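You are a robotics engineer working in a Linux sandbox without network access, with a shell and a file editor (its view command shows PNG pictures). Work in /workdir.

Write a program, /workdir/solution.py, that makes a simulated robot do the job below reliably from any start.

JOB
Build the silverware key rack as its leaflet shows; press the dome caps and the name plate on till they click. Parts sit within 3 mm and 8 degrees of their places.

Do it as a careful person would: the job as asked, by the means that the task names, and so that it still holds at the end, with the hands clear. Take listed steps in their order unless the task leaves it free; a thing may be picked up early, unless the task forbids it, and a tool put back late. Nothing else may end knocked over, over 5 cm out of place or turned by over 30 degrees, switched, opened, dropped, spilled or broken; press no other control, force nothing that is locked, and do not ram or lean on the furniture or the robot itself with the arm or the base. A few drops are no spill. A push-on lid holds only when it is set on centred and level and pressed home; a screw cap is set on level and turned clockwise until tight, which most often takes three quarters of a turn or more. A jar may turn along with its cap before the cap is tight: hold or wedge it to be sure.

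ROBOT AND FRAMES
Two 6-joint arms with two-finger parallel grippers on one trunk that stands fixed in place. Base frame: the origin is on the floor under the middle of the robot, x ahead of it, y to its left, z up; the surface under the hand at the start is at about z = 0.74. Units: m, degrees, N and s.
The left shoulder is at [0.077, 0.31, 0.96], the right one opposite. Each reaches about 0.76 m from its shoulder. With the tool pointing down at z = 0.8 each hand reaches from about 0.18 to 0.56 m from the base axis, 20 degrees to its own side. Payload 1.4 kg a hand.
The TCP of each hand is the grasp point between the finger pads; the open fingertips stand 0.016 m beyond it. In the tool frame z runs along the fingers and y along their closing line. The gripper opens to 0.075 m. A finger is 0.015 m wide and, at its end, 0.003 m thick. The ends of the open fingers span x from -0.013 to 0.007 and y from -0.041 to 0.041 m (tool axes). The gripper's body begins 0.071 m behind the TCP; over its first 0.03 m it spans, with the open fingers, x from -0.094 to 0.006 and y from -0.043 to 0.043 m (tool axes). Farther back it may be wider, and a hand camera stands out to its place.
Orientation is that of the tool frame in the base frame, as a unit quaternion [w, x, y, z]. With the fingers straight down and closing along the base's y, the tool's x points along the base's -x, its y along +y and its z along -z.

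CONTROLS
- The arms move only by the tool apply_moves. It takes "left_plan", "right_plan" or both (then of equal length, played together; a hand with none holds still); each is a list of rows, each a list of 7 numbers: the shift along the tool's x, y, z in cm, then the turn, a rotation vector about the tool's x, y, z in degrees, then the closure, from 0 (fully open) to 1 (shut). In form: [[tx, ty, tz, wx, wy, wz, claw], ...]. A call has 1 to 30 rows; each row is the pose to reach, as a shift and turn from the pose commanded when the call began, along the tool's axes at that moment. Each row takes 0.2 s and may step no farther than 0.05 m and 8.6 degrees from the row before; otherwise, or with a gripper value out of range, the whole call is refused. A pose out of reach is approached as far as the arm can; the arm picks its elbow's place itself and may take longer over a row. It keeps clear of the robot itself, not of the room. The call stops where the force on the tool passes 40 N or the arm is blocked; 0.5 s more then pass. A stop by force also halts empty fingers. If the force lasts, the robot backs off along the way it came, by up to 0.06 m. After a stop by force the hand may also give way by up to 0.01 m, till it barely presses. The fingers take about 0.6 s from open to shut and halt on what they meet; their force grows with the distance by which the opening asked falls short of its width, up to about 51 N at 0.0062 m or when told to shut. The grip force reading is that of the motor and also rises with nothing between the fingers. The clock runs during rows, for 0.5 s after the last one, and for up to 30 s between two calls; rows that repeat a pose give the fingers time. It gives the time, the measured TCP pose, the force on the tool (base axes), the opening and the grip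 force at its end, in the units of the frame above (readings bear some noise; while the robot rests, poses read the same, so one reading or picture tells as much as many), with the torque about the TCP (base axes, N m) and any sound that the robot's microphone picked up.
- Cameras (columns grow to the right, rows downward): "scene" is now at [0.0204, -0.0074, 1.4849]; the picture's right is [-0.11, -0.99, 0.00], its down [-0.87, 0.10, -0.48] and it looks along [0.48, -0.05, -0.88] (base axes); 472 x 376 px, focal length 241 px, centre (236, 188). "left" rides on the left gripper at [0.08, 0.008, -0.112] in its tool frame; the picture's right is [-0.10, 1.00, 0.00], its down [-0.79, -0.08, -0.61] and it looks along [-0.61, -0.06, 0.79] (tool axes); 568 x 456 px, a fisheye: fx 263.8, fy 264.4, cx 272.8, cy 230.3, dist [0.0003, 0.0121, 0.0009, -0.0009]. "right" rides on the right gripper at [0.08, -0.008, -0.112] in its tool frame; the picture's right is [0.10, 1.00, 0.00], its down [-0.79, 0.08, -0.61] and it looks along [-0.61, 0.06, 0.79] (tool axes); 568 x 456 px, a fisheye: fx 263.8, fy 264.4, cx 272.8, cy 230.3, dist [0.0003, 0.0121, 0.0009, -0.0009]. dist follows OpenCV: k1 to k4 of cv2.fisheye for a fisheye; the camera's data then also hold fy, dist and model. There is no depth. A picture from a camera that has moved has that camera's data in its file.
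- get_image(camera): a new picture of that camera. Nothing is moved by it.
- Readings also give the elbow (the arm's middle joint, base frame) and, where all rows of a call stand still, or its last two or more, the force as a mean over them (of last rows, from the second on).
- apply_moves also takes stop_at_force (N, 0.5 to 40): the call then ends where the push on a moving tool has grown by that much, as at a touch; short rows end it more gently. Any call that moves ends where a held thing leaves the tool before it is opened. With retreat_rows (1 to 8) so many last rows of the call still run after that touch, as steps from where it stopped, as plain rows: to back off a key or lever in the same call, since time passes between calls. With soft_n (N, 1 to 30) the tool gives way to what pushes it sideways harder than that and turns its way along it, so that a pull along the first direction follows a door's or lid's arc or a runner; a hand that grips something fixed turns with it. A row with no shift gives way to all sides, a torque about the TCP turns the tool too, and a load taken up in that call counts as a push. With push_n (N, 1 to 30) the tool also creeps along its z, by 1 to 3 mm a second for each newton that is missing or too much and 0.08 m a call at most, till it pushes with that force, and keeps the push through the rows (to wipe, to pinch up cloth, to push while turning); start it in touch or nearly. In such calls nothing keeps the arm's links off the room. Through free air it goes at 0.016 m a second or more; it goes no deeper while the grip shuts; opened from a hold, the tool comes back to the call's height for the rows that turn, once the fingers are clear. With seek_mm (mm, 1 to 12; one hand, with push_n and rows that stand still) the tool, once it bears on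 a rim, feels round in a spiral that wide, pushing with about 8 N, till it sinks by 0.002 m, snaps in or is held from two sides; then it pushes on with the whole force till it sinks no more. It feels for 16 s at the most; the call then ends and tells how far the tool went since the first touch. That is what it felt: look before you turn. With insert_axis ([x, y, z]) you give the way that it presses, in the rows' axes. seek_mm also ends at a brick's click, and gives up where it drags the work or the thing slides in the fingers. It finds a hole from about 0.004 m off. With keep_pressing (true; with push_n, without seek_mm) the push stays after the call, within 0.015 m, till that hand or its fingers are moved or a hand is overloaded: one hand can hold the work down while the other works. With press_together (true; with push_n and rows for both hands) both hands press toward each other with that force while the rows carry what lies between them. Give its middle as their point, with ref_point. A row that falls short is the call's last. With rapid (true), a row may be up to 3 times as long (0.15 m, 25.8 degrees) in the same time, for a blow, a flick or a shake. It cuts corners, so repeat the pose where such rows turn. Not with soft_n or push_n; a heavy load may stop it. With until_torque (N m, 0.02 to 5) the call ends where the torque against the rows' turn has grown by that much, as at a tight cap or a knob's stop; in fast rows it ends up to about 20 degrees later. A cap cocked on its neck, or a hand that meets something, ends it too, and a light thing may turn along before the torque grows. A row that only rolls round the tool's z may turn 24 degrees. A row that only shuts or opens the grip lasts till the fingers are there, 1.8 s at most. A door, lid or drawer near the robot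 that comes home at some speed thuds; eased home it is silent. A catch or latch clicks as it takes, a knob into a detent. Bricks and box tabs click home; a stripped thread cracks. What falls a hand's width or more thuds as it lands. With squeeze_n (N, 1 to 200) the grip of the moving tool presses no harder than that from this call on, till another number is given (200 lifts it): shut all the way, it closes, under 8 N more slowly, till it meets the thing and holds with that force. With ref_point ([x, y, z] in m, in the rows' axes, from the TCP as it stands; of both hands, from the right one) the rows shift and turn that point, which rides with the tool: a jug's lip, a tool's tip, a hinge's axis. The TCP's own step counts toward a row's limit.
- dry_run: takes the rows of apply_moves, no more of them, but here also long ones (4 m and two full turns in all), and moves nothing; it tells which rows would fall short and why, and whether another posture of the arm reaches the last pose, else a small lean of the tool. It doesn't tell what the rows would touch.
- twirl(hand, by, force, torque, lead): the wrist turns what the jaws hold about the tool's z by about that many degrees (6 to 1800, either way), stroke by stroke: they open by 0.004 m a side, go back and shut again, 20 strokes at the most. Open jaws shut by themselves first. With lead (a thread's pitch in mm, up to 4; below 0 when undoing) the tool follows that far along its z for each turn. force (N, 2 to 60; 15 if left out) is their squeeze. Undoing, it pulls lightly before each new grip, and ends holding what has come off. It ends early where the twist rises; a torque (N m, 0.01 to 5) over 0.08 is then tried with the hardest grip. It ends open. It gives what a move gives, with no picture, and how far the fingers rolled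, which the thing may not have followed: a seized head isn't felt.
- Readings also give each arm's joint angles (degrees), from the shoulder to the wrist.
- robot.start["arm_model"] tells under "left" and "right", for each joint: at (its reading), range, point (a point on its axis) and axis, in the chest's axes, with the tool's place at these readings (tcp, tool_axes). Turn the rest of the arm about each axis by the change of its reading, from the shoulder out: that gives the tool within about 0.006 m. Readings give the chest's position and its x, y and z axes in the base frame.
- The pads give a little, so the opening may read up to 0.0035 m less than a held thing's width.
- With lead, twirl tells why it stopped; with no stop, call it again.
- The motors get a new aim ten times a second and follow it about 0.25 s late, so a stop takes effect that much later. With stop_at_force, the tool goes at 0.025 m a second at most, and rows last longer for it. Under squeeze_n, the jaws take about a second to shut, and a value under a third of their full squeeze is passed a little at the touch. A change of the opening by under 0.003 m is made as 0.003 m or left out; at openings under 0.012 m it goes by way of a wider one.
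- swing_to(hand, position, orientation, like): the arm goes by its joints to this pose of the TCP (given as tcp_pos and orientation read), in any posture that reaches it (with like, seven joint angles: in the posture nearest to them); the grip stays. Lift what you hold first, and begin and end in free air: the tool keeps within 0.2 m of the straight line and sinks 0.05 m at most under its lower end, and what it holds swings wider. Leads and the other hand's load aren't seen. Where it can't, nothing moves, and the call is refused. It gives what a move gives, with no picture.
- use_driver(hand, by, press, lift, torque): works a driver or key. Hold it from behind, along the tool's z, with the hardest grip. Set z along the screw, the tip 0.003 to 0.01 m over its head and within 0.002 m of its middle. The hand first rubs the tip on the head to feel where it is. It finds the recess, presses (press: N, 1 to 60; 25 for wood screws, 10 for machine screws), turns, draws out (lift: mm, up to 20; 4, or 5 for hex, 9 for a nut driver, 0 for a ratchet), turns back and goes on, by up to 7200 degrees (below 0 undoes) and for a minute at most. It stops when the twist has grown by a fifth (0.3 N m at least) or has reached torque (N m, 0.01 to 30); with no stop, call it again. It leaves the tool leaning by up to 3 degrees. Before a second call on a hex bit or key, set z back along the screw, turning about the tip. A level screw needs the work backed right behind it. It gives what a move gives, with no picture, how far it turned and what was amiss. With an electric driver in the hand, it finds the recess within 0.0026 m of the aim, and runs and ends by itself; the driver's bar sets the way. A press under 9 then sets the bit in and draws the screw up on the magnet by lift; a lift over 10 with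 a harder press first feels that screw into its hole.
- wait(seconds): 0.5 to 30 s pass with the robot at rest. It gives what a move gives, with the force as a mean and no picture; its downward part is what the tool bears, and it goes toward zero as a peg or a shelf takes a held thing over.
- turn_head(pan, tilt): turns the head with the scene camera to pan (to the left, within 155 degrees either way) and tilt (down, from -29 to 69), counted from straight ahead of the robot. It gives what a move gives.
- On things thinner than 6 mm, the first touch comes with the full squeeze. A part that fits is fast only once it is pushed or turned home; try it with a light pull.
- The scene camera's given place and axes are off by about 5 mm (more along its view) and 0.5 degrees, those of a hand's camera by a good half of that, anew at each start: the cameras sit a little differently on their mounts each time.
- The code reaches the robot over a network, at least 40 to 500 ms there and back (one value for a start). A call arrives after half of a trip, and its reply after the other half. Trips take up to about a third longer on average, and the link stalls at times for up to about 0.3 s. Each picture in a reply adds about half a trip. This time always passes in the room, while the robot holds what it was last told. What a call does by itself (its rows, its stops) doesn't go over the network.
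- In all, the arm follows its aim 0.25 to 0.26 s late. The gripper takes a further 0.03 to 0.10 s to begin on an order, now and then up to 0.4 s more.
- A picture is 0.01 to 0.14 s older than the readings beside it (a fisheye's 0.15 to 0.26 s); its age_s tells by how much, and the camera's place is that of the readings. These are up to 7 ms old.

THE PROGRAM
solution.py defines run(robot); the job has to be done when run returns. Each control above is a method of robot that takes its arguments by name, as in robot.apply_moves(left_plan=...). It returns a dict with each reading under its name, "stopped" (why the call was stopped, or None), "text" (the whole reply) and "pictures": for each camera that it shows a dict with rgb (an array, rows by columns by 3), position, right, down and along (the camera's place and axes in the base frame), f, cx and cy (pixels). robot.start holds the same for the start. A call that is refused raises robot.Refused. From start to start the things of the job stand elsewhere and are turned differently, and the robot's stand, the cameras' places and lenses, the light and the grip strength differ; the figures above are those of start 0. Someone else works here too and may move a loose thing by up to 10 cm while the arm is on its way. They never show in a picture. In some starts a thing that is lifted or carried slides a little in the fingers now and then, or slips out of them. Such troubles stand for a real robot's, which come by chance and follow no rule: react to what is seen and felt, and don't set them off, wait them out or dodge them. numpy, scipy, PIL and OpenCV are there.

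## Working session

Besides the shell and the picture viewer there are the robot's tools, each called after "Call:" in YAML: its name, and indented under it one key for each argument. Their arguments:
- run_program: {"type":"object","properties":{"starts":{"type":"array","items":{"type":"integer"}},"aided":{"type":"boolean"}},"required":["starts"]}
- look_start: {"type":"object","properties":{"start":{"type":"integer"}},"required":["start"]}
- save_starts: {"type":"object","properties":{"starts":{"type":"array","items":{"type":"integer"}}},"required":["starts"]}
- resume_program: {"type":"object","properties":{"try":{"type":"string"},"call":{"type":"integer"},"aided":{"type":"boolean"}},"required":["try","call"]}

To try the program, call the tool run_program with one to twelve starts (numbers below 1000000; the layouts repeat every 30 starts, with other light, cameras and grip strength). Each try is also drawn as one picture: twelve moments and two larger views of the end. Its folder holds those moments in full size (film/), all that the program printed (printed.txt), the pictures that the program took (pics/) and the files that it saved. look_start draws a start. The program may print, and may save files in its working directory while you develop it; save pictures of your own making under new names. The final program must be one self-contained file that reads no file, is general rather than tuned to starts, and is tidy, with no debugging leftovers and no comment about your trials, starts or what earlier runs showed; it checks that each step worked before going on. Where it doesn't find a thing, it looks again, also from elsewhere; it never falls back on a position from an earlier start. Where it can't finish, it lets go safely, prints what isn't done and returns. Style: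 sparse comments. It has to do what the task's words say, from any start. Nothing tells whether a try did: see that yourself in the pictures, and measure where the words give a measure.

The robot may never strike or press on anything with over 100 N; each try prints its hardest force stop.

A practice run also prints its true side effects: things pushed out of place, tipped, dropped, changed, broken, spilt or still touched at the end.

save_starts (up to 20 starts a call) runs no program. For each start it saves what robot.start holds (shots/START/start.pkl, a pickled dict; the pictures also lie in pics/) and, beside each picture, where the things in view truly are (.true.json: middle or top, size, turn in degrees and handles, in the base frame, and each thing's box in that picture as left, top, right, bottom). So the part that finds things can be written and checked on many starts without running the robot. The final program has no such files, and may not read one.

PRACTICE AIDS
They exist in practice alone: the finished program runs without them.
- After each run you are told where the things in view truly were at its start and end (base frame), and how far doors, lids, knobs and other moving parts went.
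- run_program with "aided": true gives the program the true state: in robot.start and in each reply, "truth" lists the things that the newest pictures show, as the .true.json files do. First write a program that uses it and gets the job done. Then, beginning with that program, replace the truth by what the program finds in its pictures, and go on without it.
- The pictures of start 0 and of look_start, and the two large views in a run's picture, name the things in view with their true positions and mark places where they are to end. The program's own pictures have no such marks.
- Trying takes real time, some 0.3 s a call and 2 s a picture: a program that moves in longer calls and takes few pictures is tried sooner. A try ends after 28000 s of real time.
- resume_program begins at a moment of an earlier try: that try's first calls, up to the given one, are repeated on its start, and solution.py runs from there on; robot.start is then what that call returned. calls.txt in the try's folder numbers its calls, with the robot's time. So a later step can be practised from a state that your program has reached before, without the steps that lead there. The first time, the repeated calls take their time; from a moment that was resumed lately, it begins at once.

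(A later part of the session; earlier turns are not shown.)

```bash
cd /workdir; cat src/a_core.py src/b_shapes.py src/c_arm.py
```

```text
"""Builds the silverware key rack: name plate, two forks, two spoons, four dome caps.

The arms' own readings are degrees off, so every hand picture is first matched to the plank and
the boards. Parts are then found by fitting their outlines, on the table and in the hand.
Lengths are in metres and angles in radians; shapes are written in millimetres.
"""
import collections
import contextlib
import functools
import itertools

import cv2
import numpy as np
from numpy.linalg import inv, norm
from scipy.spatial.transform import Rotation

MM = 1e-3
DEG = np.pi / 180
TABLE = 0.74
X, Y, Z = np.eye(3)


class Trouble(Exception):
    """A step did not work out."""


# ---------------------------------------------------------------- geometry

def pose(p=(0, 0, 0), w=(0, 0, 0)):
    T = np.eye(4)
    T[:3, :3] = cv2.Rodrigues(np.array(w, float))[0]
    T[:3, 3] = p
    return T


def turn(axis, angle):
    return pose(w=axis * angle)


def apply(T, points):
    return np.asarray(points) @ T[:3, :3].T + T[:3, 3]


def rotvec(R):
    return Rotation.from_matrix(R[:3, :3]).as_rotvec()


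def gap(A, B):
    """Shift and turn, in world axes, that take pose B to pose A."""
    return np.r_[A[:3, 3] - B[:3, 3], rotvec(A[:3, :3] @ B[:3, :3].T)]


def nudge(T, d):
    """Pose T shifted by d[:3] and turned about its own origin by d[3:], in world axes."""
    out = pose(w=d[3:] if len(d) > 3 else (0, 0, 0)) @ T
    out[:3, 3] = T[:3, 3] + d[:3]
    return out


def unit(v):
    return v / (norm(v, axis=-1, keepdims=True) + 1e-12)


def wrap(angle):
    return (angle + np.pi) % (2 * np.pi) - np.pi


def heading(v):
    return np.arctan2(v[1], v[0])


def tilt(T):
    return np.arccos(np.clip(T[2, 2], -1, 1))


def grid(*axes):
    return np.stack(np.meshgrid(*axes, indexing='ij'), -1)


def blur(image, sigma):
    return cv2.GaussianBlur(image, (0, 0), sigma)


# ---------------------------------------------------------------- pictures

def edge_field(rgb, faint):
    """Cosine and sine of twice the direction in which the colour changes, fading where it is faint."""
    log = np.log(rgb + 40)
    gx, gy = [cv2.Sobel(log, -1, *order, scale=1 / 8) for order in ((1, 0), (0, 1))]
    xx, xy, yy = (gx * gx).sum(-1), (gx * gy).sum(-1), (gy * gy).sum(-1)
    return np.dstack([xx - yy, 2 * xy]) / (xx + yy + faint ** 2)[..., None]


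class View:
    """A picture with its lens and the camera's pose T."""

    def __init__(self, picture):
        rgb = picture['rgb'].astype(np.float32)
        self.f = np.array([picture['f'], picture.get('fy', picture['f'])])
        self.centre = np.array([picture['cx'], picture['cy']]) - 0.5
        self.dist = picture.get('dist')
        self.T = pose(picture['position'])
        axes = np.array([picture['right'], picture['down'], picture['along']]).T
        self.T[:3, :3] = Rotation.from_matrix(axes).as_matrix()
        self.rgb = blur(rgb, 0.6)
        log = np.log(blur(rgb, 0.8) + 4)
        self.light = log[..., 0].copy()
        self.red = log[..., 0] - log[..., 1]
        self.yellow = log[..., 1] - log[..., 2]
        lit = rgb.mean(-1) > 40
        green = lit & (self.red < np.percentile(self.red[lit], 20))
        yellow, red = self.yellow - np.median(self.yellow[green]), self.red - np.median(self.red[green])
        self.metal = np.where(self.rgb.min(-1) > 215, 0.8, np.minimum(yellow, 1))
        self.brass = np.clip(yellow - 0.75 * red, 0, 0.45)
        self.free = np.zeros(rgb.shape[:2], np.float32)
        self.free[3:-3, 3:-3] = 1
        if self.dist is not None:
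            rows, cols = np.indices(self.free.shape)
            self.free[np.hypot(cols - self.centre[0], rows - self.centre[1]) > 285] = 0

    def grain(self):
        return edge_field(self.rgb, 0.02)

    def spots(self):
        return blur(self.yellow, 1.5) - blur(self.yellow, 8)

    @property
    def eye(self):
        return self.T[:3, 3]

    def project(self, points):
        P = (np.asarray(points) - self.eye) @ self.T[:3, :3]
        if self.dist is None:
            return P[..., :2] / P[..., 2:] * self.f + self.centre
        r = np.hypot(P[..., 0], P[..., 1]) + 1e-12
        angle = np.arctan2(r, P[..., 2])
        bent = np.minimum(angle, 1.5) ** 2
        angle = angle * np.polyval([*self.dist[::-1], 1], bent)
        return P[..., :2] * (angle / r)[..., None] * self.f + self.centre

    def sample(self, image, uv, mode=cv2.INTER_LINEAR):
        at = uv.reshape(-1, uv.shape[-2], 2).astype(np.float32)
        return cv2.remap(image, at, None, mode).reshape(uv.shape[:-1] + image.shape[2:])

    def sees(self, points):
        return self.sample(self.free, self.project(points)) > 0.9

    def hide(self, points, margin=3):
        """Marks the convex body around these points as blocking the view."""
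        hull = cv2.convexHull(np.round(self.project(points)).astype(np.int32))
        cv2.fillConvexPoly(self.free, hull, 0)
        cv2.polylines(self.free, [hull], True, 0, 2 * margin)

    def lines(self, points, tangents):
        """Pixels of edge points, their normals, and pixels along the normal per metre moved."""
        uv = self.project(points)
        slope = (self.project(points[:, None] + 1e-5 * np.eye(3)) - uv[:, None]) / 1e-5
        along = unit(np.einsum('nk,nkc->nc', tangents, slope))
        normal = np.c_[-along[:, 1], along[:, 0]]
        return uv, normal, np.einsum('nkc,nc->nk', slope, normal)

    def profile(self, image, uv, normal, steps):
        return self.sample(image, uv[:, None] + steps[..., None] * normal[:, None], cv2.INTER_CUBIC)

    def step_edges(self, image, uv, normal, reach, least, width=3):
        """Offsets along the normals to where the image falls by at least so much."""
        steps = np.arange(-reach - 3, reach + 3.01, 0.5)
        a = self.profile(image, uv, normal, steps)
        free = self.profile(self.free, uv, normal, steps) > 0.5
        fall = (a[:, :-12] - a[:, 12:] + a[:, 3:-9] - a[:, 9:-3] + a[:, 5:-7] - a[:, 7:-5]) / 2.5
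        fall *= free[:, :-12] & free[:, 12:]
        steps = steps[6:-6]
        best = (fall * np.exp(-0.5 * (steps / reach) ** 2)).argmax(1)
        offset = steps[best]
        near = np.arange(-width, width + 0.01, 0.25)
        colour = self.profile(self.rgb, uv, normal, offset[:, None] + near)
        level = np.einsum('nsc,nc->ns', colour, colour[:, :4].mean(1) - colour[:, -4:].mean(1))
        weight = np.maximum(-np.diff(level), 0) ** 2 + 1e-9
        return offset + weight @ (near[1:] - 0.125) / weight.sum(1), fall[np.arange(len(uv)), best] > least

    def any_edges(self, uv, normal, reach):
        """Offsets along the normals to the likeliest change of colour, and how clear it is (0 to 1)."""
        steps = np.arange(-reach - 1, reach + 1.01, 0.25)
        colour = self.profile(self.rgb, uv, normal, steps)
        change = norm(colour[:, 4:] - colour[:, :-4], axis=-1) / (colour[:, 2:-2].mean(-1) + 40)
        steps = steps[2:-2]
        peak = (change[:, 1:-1] >= change[:, 2:]) & (change[:, 1:-1] > change[:, :-2])
        rating = peak * np.sqrt(change[:, 1:-1]) * np.exp(-(steps[1:-1] / reach) ** 2)
        best = rating.argmax(1) + 1
        a, b, c = [change[np.arange(len(uv)), best + k] for k in (-1, 0, 1)]
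        offset = steps[best] + 0.25 * np.clip(0.5 * (a - c) / np.minimum(a - 2 * b + c, -1e-9), -1, 1)
        ends = self.profile(self.rgb, uv + offset[:, None] * normal, normal[:, ::-1] * [1, -1], np.array([-0.5, 0.5]))
        askew = norm(ends[:, 1] - ends[:, 0], axis=-1) / (ends.mean((1, 2)) + 40)
        return offset, peak.any(1) * np.maximum(b ** 2 - 3 * askew ** 2, 0) / (b ** 2 + 0.05 ** 2)


# ---------------------------------------------------------------- shapes

STUDS = [np.array([x, -6, 0]) * MM for x in (-105, -35, 35, 105)]
STUD_HEIGHT = 8 * MM
GUIDE_Y = -44 * MM
PLATE_SEAT = np.array([0, 46, 0.7]) * MM
PINS = np.array([[*s[:2], 3 * MM, STUD_HEIGHT] for s in STUDS]
                + [[x * MM, PLATE_SEAT[1], 1.95 * MM, 6 * MM] for x in (-48, 48)]
                + [[s[0] + x * MM, GUIDE_Y, 1.75 * MM, 6 * MM] for s in STUDS for x in (-6.2, 6.2)])
SLABS = {'plank': (0.145, 0.065, 0.01), 'hook board': (0.125, 0.065, 0.008), 'trim board': (0.1, 0.065, 0.008)}
CORNERS = np.array([[1, -1], [1, 1], [-1, 1], [-1, -1]])

FINGER_BACK = np.array([[-9.9, -0.1, 9.2], [-17.6, -0.1, 0.2], [-31.9, 1, -14.8], [-44.7, 1.8, -28.8]]) * MM
FINGER_FRONT = np.array([[6.7, 3.3, 10.2], [6.9, 4.4, 3.2], [6.8, 5.9, -4.8], [6.9, 7, -11.8],
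                         [7.2, 9.6, -18.8], [7.1, 15.6, -32.8], [7.1, 20.6, -44.8]]) * MM
FINGER_END = np.array([[x, y, z] for x, z in ((5, 11.2), (2, 15), (-1.5, 16), (-6, 14.5)) for y in (0, 2.7)]) * MM
FINGER_ROOT = np.array([[7, 0, -20], [7, 0, -60], [7, 26, -60], [-72, 0, -60], [-72, 26, -60]]) * MM
PAD = np.array([-1.8, 0, 9.5]) * MM
TIP = 8 * MM
WRIST = np.array([-44, 0, -167]) * MM
EYE = np.array([80, 0, -111]) * MM


def finger(points, side, opening):
    return (points + Y * opening / 2) * [1, side, 1]


def hand_points(opening):
    """Points of a hand that could touch the table."""
    ring = np.arange(0, 181, 30) * DEG
    tip = PAD + TIP * np.c_[np.cos(ring), 0 * ring, np.sin(ring)]
    one = np.vstack([tip, tip + 3 * MM * Y, FINGER_BACK[1:], FINGER_FRONT[2::2], FINGER_ROOT[3:]])
    body = grid([-0.094, 0.006], [-0.043, 0.043], [-0.071, -0.13]).reshape(-1, 3)
    camera = EYE + grid(*[[-0.018, 0.018]] * 3).reshape(-1, 3)
    return np.vstack([finger(one, 1, opening), finger(one, -1, opening), body, camera])


def hand_clearance(T, points, opening, width):
    """Least distance from points to a hand at T whose fingers close from an opening to a width."""
    local = apply(inv(T), points) / MM
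    x, y, z = local.T
    y = np.abs(y)
    back = np.interp(z, [-71, -29, -15, 0, 9], [-85, -45, -32, -17.6, -10])
    outer = opening / MM / 2 + np.interp(z, [-71, -45, -33, -19, -12, 10], [28, 20.6, 15.6, 9.6, 7, 3.3])
    tip = np.where(z > PAD[2] / MM, np.hypot(x - PAD[0] / MM, z - PAD[2] / MM) - TIP / MM, -99)
    fingers = np.max([x - 7, 0.7 * (back - x), y - outer, width / MM / 2 - y, tip], axis=0)
    body = np.max([x - 6, -94 - x, y - 43, z + 71], axis=0)
    return np.min([fingers, body, norm(local - EYE / MM, axis=1) - 28]) * MM


def slab_edges(name, eye, step=4 * MM):
    """Clearest edges of a slab (points, tangents): a light board's top, the dark plank's outline."""
    a, b, height = SLABS[name]
    corners = np.c_[CORNERS * [a, b], np.zeros(4)]
    out = []
    for p, q in zip(corners, np.roll(corners, -1, 0)):
        along = unit(q - p)
        t = np.arange(step, norm(q - p) - step / 2, step)
        drop = (name == 'plank') * (height - 0.7 * MM if (eye - p) @ np.cross(along, Z) > 0 else 0.5 * MM)
        out.append((p + t[:, None] * along - drop * Z, np.tile(along, (len(t), 1))))
    return join(out)


def pin_edges(pins, eye):
    """Flanks of upright pins, given as rows of x, y, radius and height."""
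    angle = np.arctan2(eye[1] - pins[:, 1], eye[0] - pins[:, 0])[:, None] + np.array([-90, -90, 90, 90]) * DEG
    radial = np.stack([np.cos(angle), np.sin(angle), 0 * angle], -1)
    points = radial * pins[:, 2, None, None] + pins[:, None, :3] * [1, 1, 0]
    points[..., 2] = np.outer(pins[:, 3], [0.2, 0.55, 0.2, 0.55])
    return points.reshape(-1, 3), np.cross(Z, radial).reshape(-1, 3)


def finger_outline(opening):
    """Points, tangents and weights of the finger edges that show against the background."""
    out = []
    for side in (1, -1):
        for line, count in ((FINGER_BACK, 4), (FINGER_FRONT[::-1], 2)):
            line = finger(line, side, opening)
            out += [(a + (k + 0.5) / count * (b - a), unit(b - a) * side, 1)
                    for a, b in zip(line, line[1:]) for k in range(count)]
        out.append((finger(FINGER_END[:2].mean(0), side, opening), Y, 3))
    return [np.array(part) for part in zip(*out)]


def arc(a, b, start, stop, count, x=0, y=0):
    """Points and tangents, in the plane, of an ellipse's arc between two angles in degrees."""
    t = (start + (np.arange(count) + 0.5) / count * (stop - start)) * DEG
    return np.c_[x + a * np.cos(t), y + b * np.sin(t), 0 * t], unit(np.c_[-a * np.sin(t), b * np.cos(t), 0 * t])


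def stroke(p, q, count):
    p, q = np.array([*p, 0]), np.array([*q, 0])
    return p + (np.arange(count)[:, None] + 0.5) / count * (q - p), np.tile(unit(q - p), (count, 1))


def join(pieces, scale=1):
    points, tangents = [np.vstack(part) for part in zip(*pieces)]
    return points * scale, tangents


class Hook:
    """Origin under the hole, y toward the tip of the head; the handle curls up and back over."""
    THICK = 2.3 * MM
    GRIP = np.array([0, -57, 33]) * MM
    LIFT = 0
    PITCHES = np.array([18, 10, 26, 0, 34])
    PEG = STUD_HEIGHT
    PIVOT = np.array([0, -5, 1]) * MM

    def __init__(self, name):
        self.name = name
        if name == 'spoon':
            flat = [arc(18.3, 27.1, -75, 255, 40, y=-0.75)]
        else:
            flat = [arc(13, 16.2, 180, 248, 6, y=-6.7), arc(13, 16.2, 292, 360, 6, y=-6.7),
                    stroke((13, -6), (13, 9), 4), stroke((-13, 9), (-13, -6), 4)]
            for x in (-10.86, -3.62, 3.62, 10.86):
                flat += [stroke((x + 2.25, 10), (x + 1.5, 31), 5), stroke((x - 1.5, 31), (x - 2.25, 10), 5),
                         stroke((x + 1, 33.4), (x - 1, 33.4), 1)]
            flat += [stroke((x + 1, 8.7), (x - 1, 8.7), 1) for x in (-7.24, 0, 7.24)]
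        flat += [arc(3.65, 3.65, 360, 0, 12), stroke((3.6, -48), (3.6, -29), 6), stroke((-3.6, -29), (-3.6, -48), 6)]
        flat, tangents = join(flat)
        bend = np.r_[np.linspace(0.1, 1, 12), np.ones(6)] * 134 * DEG
        along = np.c_[0 * bend, -np.cos(bend), np.sin(bend)]
        inward = np.c_[0 * bend, np.sin(bend), np.cos(bend)]
        straight = np.r_[np.zeros(12), np.linspace(1 / 6, 1, 6)] * 13.5
        curl = [0, -47, 18.65] - 17.5 * inward + straight[:, None] * along
        half = np.outer(np.interp(np.arange(18), [0, 5, 9, 13, 15, 17], [3.6, 5.2, 6.2, 6.8, 6.6, 4.8]), X)
        end = curl[-1] + np.outer([-3, -1, 1, 3], X)
        self.rim = np.vstack([flat + [0, 0, 1.15], curl + half, curl - half, end]) * MM
        self.tangents = np.vstack([tangents, -along, along, [X] * 4])
        self.faces = np.vstack([[Z] * len(flat), inward, inward, [inward[-1]] * 4])
        self.walls = np.cross(self.tangents, self.faces)
        self.body = np.vstack([self.rim + side * self.faces * self.THICK / 2 for side in (1, -1)])

    def edges(self, eye):
        """Outline of the face that is turned to the eye, and of walls that are turned to it."""
        sight = unit(eye - self.rim)
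        half = np.sign((sight * self.faces).sum(1))[:, None] * self.faces * self.THICK / 2
        wall = (sight * self.walls).sum(1) > 0.75
        return np.vstack([self.rim + half, (self.rim - half)[wall]]), np.vstack([self.tangents, self.tangents[wall]])

    def sections(self, points):
        return np.where(points[:, 2] > 9 * MM, 1 + (points[:, 2] > 27 * MM), 0)

    def holds(self):
        """Where to pinch it: point, closing line, width and opening. The first is the one for fitting it."""
        return [(self.GRIP, X, 13 * MM, 32 * MM), (np.array([0, -64.5, 18.6]) * MM, Y, 3 * MM, 22 * MM)]

    def rests(self):
        """Ways to lie: flat, tipped over a board's edge, on either side, or on its face."""
        return [[np.eye(4)] + [turn(axis, angle * DEG) for axis in (X, Y) for angle in (-18, 18)],
                [turn(Y, side * 90 * DEG) for side in (1, -1)] + [turn(X, 150 * DEG)]]


class Plate:
    """Origin in the middle of the underside, the lettering upright along y."""
    name = 'plate'
    THICK = 4 * MM
    PIVOT = THICK * Z
    LIFT = 6 * MM
    PITCHES = np.array([0, 6, -6, 12, -12])
    PEG = 5.3 * MM
    LETTERS = [[(-36.4, -6), (-36.4, -1.5)], [(-36.4, 2), (-36.4, 6)], [(-32, 2), (-28.6, 5.3)],
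               [(-31.6, -0.9), (-28.2, -5.7)], [(-19.9, -4), (-19.9, 4)],
               *[[(-18, y), (-12, y)] for y in (-5.2, 0, 5.2)],
               [(-3.9, 5.3), (-1.9, 1.4)], [(3.5, 5.3), (1.5, 1.4)], [(-0.2, -6), (-0.2, -1.5)],
               [(19, 4.5), (16, 5.4), (13.2, 4.6), (12.3, 2.2), (14, 0.6), (18, -0.4), (19.8, -2.4),
                (19, -4.6), (16, -5.4), (12.8, -4.6)]]

    def __init__(self):
        corners = CORNERS * [56, 11]
        sides = zip(corners, np.roll(corners, -1, 0), (7, 24, 7, 24))
        self.rim, self.tangents = join([stroke(*side) for side in sides], MM)
        self.body = np.vstack([self.rim, self.rim + self.PIVOT])
        ink, along = join([stroke(p, q, int(norm(np.subtract(p, q)) / 2.5) + 1)
                           for line in self.LETTERS for p, q in zip(line, line[1:])])
        self.marks = join([(ink + side * np.cross(along, Z) + 4 * Z, along) for side in (1.2, -1.2)]
                          + [(p + 4 * Z, t) for p, t in (arc(2.4, 2.4, 360, 0, 6, x=x) for x in (-48, 48))], MM)

    def edges(self, eye):
        far = ((eye - self.rim) * np.cross(self.tangents, Z)).sum(1) < 0
        return join([(self.rim + np.outer(far, self.PIVOT), self.tangents), self.marks])

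    def sections(self, points):
        rim = (np.abs(points[:, :2]) > [55 * MM, 10 * MM]).any(1)
        return np.where(rim, 0, 1 + (points[:, 0] > -8 * MM))

    def holds(self):
        return [(2 * MM * Z, Y, 22 * MM, 40 * MM)]


class Cap:
    """Origin at the mouth of the bore, z toward the dome."""
    name = 'cap'
    RADIUS, SKIRT, DOME, BORE = 9 * MM, 10 * MM, 4 * MM, 3.2 * MM
    PIVOT = 7 * MM * Z
    LIFT = 4 * MM
    PITCHES = np.array([0, 8, 16, 24, -8])
    PEG = STUD_HEIGHT - Hook.THICK

    def __init__(self):
        rings = [(self.RADIUS, 0), (self.RADIUS, self.SKIRT), (6 * MM, 13 * MM), (MM, 14 * MM)]
        self.body = np.vstack([arc(r, r, 0, 360, 16)[0] + Z * z for r, z in rings])

    def edges(self, eye):
        """The silhouette and, where it shows, the mouth of the bore."""
        sight = unit(eye - self.PIVOT)
        across = unit(np.cross(sight, Z + 1e-6 * X))
        t = np.r_[np.arange(5, 180, 12), np.arange(187, 360, 12)] * DEG
        normal = np.outer(np.cos(t), across) + np.outer(np.sin(t), np.cross(sight, across))
        axes = np.array([self.RADIUS, self.RADIUS, self.DOME])
        dome = unit(normal * axes) * axes + self.SKIRT * Z
        points = np.where(normal[:, 2:] > 0, dome, unit(normal * [1, 1, 0]) * self.RADIUS)
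        flanks = [(side * across * self.RADIUS + np.outer([0.25, 0.5, 0.75], Z) * self.SKIRT,
                   np.tile(np.cross(sight, side * across), (3, 1))) for side in (1, -1)]
        bore = [arc(self.BORE, self.BORE, 360, 0, 12)] * bool(sight[2] < -0.25)
        return join([(points, np.cross(sight, normal))] + flanks + bore)

    def sections(self, points):
        return np.where(norm(points, axis=1) < 4 * MM, 3, np.arange(len(points)) // 5 % 3)

    def holds(self):
        return [(self.PIVOT, turn(Z, angle * DEG)[:3, 0], 18 * MM, 32 * MM) for angle in range(0, 180, 12)]


FORK, SPOON, PLATE, CAP = Hook('fork'), Hook('spoon'), Plate(), Cap()


# ---------------------------------------------------------------- arms

class Chain:
    """Kinematics of one arm."""
    JOINTS = [0, 1, 3, 4, 5, 6]

    def __init__(self, model, chest):
        self.zero = np.radians(model['at'])[self.JOINTS]
        self.limits = np.radians(model['range'])[self.JOINTS]
        self.limits[2] = 24 * DEG, 158 * DEG
        self.points = np.array(model['point'])[self.JOINTS] + chest
        self.axes = unit(np.array(model['axis'])[self.JOINTS])
        self.tool = pose(np.add(model['tcp'], chest))
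        self.tool[:3, :3] = Rotation.from_matrix(np.array(model['tool_axes']).T).as_matrix()

    def forward(self, q):
        """Tool pose and Jacobian."""
        R, t, axes, points = np.eye(3), np.zeros(3), [], []
        for axis, point, angle in zip(self.axes, self.points, q - self.zero):
            axes.append(R @ axis)
            points.append(R @ point + t)
            R = R @ cv2.Rodrigues(axis * angle)[0]
            t = points[-1] - R @ point
        T = pose(t)
        T[:3, :3] = R
        T = T @ self.tool
        return T, np.hstack([np.cross(axes, T[:3, 3] - np.array(points)), axes]).T

    def inverse(self, T, q=None):
        """Joint angles for a pose, or None where the arm is too short. Limits are not checked."""
        if q is None:
            swing = heading(T[:3, 3] - self.points[0])
            q = np.array([-swing, 0.4, 1.6, 1.1, np.pi / 2, wrap(heading(-T[:3, 0]) - swing)])
        weight = np.array([1, 1, 1, 0.2, 0.2, 0.2])
        for _ in range(25):
            now, J = self.forward(q)
            error, J = gap(T, now) * weight, J * weight[:, None]
            if norm(error) < 1e-5:
                return wrap(q)
            step = np.linalg.solve(J.T @ J + 1e-6 * np.eye(6), J.T @ error)
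            q = q + step * min(1, 0.5 / np.abs(step).max())
        return None


def tool_pose(position, camera, lean=(0, 0, 0)):
    """Fingers down with the camera toward this heading, then leant by a rotation vector."""
    return pose(position, lean) @ turn(Z, camera) @ turn(X, np.pi)


class Arm:
    """One arm, moved in world poses. `bias` is how far its joints misread, `slack` what remains."""
    FRICTION = np.array([0.45, 1.6, -0.9, 0.8, 0.7, 0.7]) * DEG
    SHAKE = (0.7, 1.4, 1.4, -1.24, -1.24, 1.08, 1.08, -0.92, -0.92, 0.76, 0.76, -0.6, -0.6, 0, 0)

    def __init__(self, robot, side, errors):
        self.robot, self.side = robot, side
        self.bias, self.slack = errors[:6], errors[6:]
        self.sign = 1 if side == 'left' else -1
        self.chain = Chain(robot.start['arm_model'][side], np.array(robot.start['chest position']))
        self.trim = np.zeros(6)
        self.closure = 0
        self.mount = None
        self.shadows = []
        self.held = None
        self.clicked = False
        self.note(robot.start)
        self.aim = self.q.copy()
        self.seen_at = self.q.copy()

    def note(self, reply):
        self.reply = reply
        self.read = pose(reply[self.side + '_tcp_pos'])
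        self.read[:3, :3] = Rotation.from_quat(np.roll(reply[self.side + '_orientation'], -1)).as_matrix()
        angles = np.radians(reply[self.side + '_joint angles'])[Chain.JOINTS]
        exact = self.chain.inverse(self.read, angles)
        self.q = angles if exact is None else exact
        self.opening = reply[self.side + '_grip_width']
        self.clicked |= any(sound in reply.get('text', '') for sound in ('snap', 'click'))
        return reply

    def at(self, q):
        return nudge(self.chain.forward(q + self.bias)[0], self.slack)

    @property
    def tool(self):
        return self.at(self.q)

    def solve(self, T, margin=2 * DEG):
        """Joint readings at which the tool is at T, or None out of reach."""
        q = self.chain.inverse(nudge(T, -self.slack))
        if q is None:
            return None
        q = q - self.bias
        low, high = self.chain.limits.T
        return q if np.all((q > low + margin) & (q < high - margin)) else None

    def joints(self, T):
        q = self.solve(T, 0)
        if q is None:
            raise Trouble('a place is out of reach')
        return q

    def play(self, path):
        """Commands joint waypoints, one a row, with more rows where a step is too long."""
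        aims = [self.aim]
        for q in path:
            step = gap(self.chain.forward(q)[0], self.chain.forward(aims[-1])[0])
            count = int(max(norm(step[:3]) / 0.047, norm(step[3:]) / (8.1 * DEG))) + 1
            aims += list(np.linspace(aims[-1], q, count + 1)[1:])
        for first in range(1, len(aims), 30):
            chunk = aims[first:first + 30]
            start = inv(self.chain.forward(self.aim)[0])
            steps = [start @ self.chain.forward(q)[0] for q in chunk]
            rows = [[*(d[:3, 3] * 100), *(rotvec(d) / DEG), self.closure] for d in steps]
            reply = self.note(self.robot.apply_moves(**{self.side + '_plan': rows}))
            self.aim = chunk[-1].copy()
            if reply['stopped'] or 'out of reach' in reply['text']:
                self.sync()
                raise Trouble(reply['stopped'] or 'a pose was out of reach')
        return reply

    def ramp(self, start, end, step):
        """Joint waypoints along which the tool goes straight."""
        A, B = self.chain.forward(start)[0], self.chain.forward(end)[0]
        count = int(max(norm(gap(A, B)[:3]) / step, norm(end - start) / (180 * DEG * step))) + 1
        path = []
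        for t in np.arange(1, count + 1) / count:
            q = start + t * (end - start)
            T = self.chain.forward(q)[0]
            T[:3, 3] = A[:3, 3] + t * (B[:3, 3] - A[:3, 3])
            straight = self.chain.inverse(T, q)
            path.append(q if straight is None or not 22 * DEG < straight[2] < 160 * DEG else straight)
        return path

    def sync(self):
        """Makes the command known again after the robot has changed it by itself."""
        T = self.read
        self.aim = self.q.copy()
        with contextlib.suppress(self.robot.Refused):
            self.note(self.robot.swing_to(
                hand=self.side, position=list(T[:3, 3]), like=list(self.reply[self.side + '_joint angles']),
                orientation=list(np.roll(Rotation.from_matrix(T[:3, :3]).as_quat(), 1))))

    def go(self, *poses, step=0.04):
        """Goes straight through these poses, each joint's command leading by its friction."""
        path = [self.q]
        for T in poses:
            path += self.ramp(path[-1], self.joints(T), step)
        lead = 0.8 * np.abs(self.FRICTION) * np.clip(np.diff(path, axis=0) / (0.2 * DEG), -1, 1)
        aims = list(path[1:] + lead + self.trim)
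        return self.play(aims + aims[-1:] * 2)

    def raised(self, T, height):
        """T lifted, and leant and drawn back as far as the reach demands."""
        back = unit((self.chain.points[0] - T[:3, 3]) * [1, 1, 0])
        for k in range(25):
            out = nudge(T, np.r_[Z * height + back * k * 6 * MM, np.cross(Z, back) * k * DEG * (tilt(T) > 155 * DEG)])
            if self.solve(out) is not None:
                return out
        raise Trouble('no way up from a place')

    def travel(self, T):
        """Goes to T over the top of everything on the table."""
        safe = TABLE + (0.135 if self.held and isinstance(self.held.shape, Hook) else 0.09)
        ends = [self.raised(end, safe - end[2, 3]) for end in (self.tool, T) if end[2, 3] < safe - 5 * MM]
        self.go(*ends, T)

    def gaze(self, target, swing=0, distance=0.2):
        """A pose from which the camera has a point in view, clear of the fingers."""
        out = heading(target - self.chain.points[0])
        for lean in np.arange(0, 56, 4) * DEG:
            T = tool_pose((0, 0, 0), out + np.pi + swing, lean * np.array([np.sin(out), -np.cos(out), 0]))
            ray = apply(T, [-0.276, 0, 0.961])
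            T[:3, 3] = target - apply(T, EYE) - distance * ray
            T[:3, 3] += ray * max(0, TABLE + 0.09 - T[2, 3]) / ray[2]
            if self.solve(T, 5 * DEG) is not None:
                return T
        raise Trouble('a place cannot be looked at')

    def park(self):
        self.travel(tool_pose((0.26, 0.05 + self.sign * 0.4, 1.0), np.pi, -Y * 10 * DEG))

    def shake(self, T):
        """Goes to T with a dying shake, which leaves each joint in the middle of its friction."""
        aim = self.joints(T) + self.trim
        shake = [aim + a * self.FRICTION for a in self.SHAKE]
        self.play(self.ramp(self.aim, shake[0], 0.015)[:-1] + shake)

    def settle(self, T, within, tries=3):
        """Goes to T exactly, in free air."""
        for _ in range(tries):
            self.shake(T)
            self.trim[:] = np.clip(self.trim + 0.5 * (self.joints(T) - self.q), -1.4 * DEG, 1.4 * DEG)
            if norm(gap(T, self.tool) * [1, 1, 0.7, 0.05, 0.05, 0.05]) < within:
                break

    def grip(self, opening):
        self.closure = float(np.clip(1 - opening / 0.075, 0, 1))
        with contextlib.suppress(Trouble):
            self.play([self.aim] * 3)

    def picture(self):
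        view = View(self.robot.get_image(camera=self.side)['pictures'][self.side])
        if self.mount is None:
            self.mount = inv(self.read) @ view.T
        if len(self.shadows) < 3 and self.opening > 0.074:
            self.calibrate(view)
        view.T = self.tool @ self.mount
        for side in (1, -1):
            for body in ((FINGER_END, FINGER_BACK[:3], FINGER_FRONT[:4]),
                         (FINGER_BACK[2:], FINGER_FRONT[3:], FINGER_ROOT)):
                view.hide(apply(self.tool, finger(np.vstack(body), side, self.opening)), 2)
        view.free[305:] = 0
        return view

    def calibrate(self, view):
        """Finds where the camera truly sits from the outline of the open fingers."""
        self.shadows.append(-np.log(view.rgb.mean(-1) + 8))
        dark = np.min(self.shadows, axis=0)
        points, tangents, weights = finger_outline(self.opening)
        view.T = self.mount
        normal = view.lines(points, tangents)[1]
        shifts = grid(*[np.arange(-n, n + 1) * 1.5 * MM for n in (6, 5, 8)]).reshape(-1, 3)
        uv = view.project(points - shifts[:, None])
        contrast = view.sample(dark, uv - 2 * normal) - view.sample(dark, uv + 2 * normal)
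        view.T = nudge(view.T, shifts[(np.clip(contrast, -0.4, 0.4) @ weights).argmax()])
        for scale in (2, 1, 0.5, 0.5):
            uv, normal, slope = view.lines(points, tangents)
            offset, ok = view.step_edges(dark, uv, normal, 3, 0.15)
            weighted = slope.T * weights * ok / (1 + (offset / scale) ** 2)
            view.T = nudge(view.T, -np.linalg.solve(weighted @ slope + 1e4 * np.eye(3), weighted @ offset))
        self.mount = view.T
```

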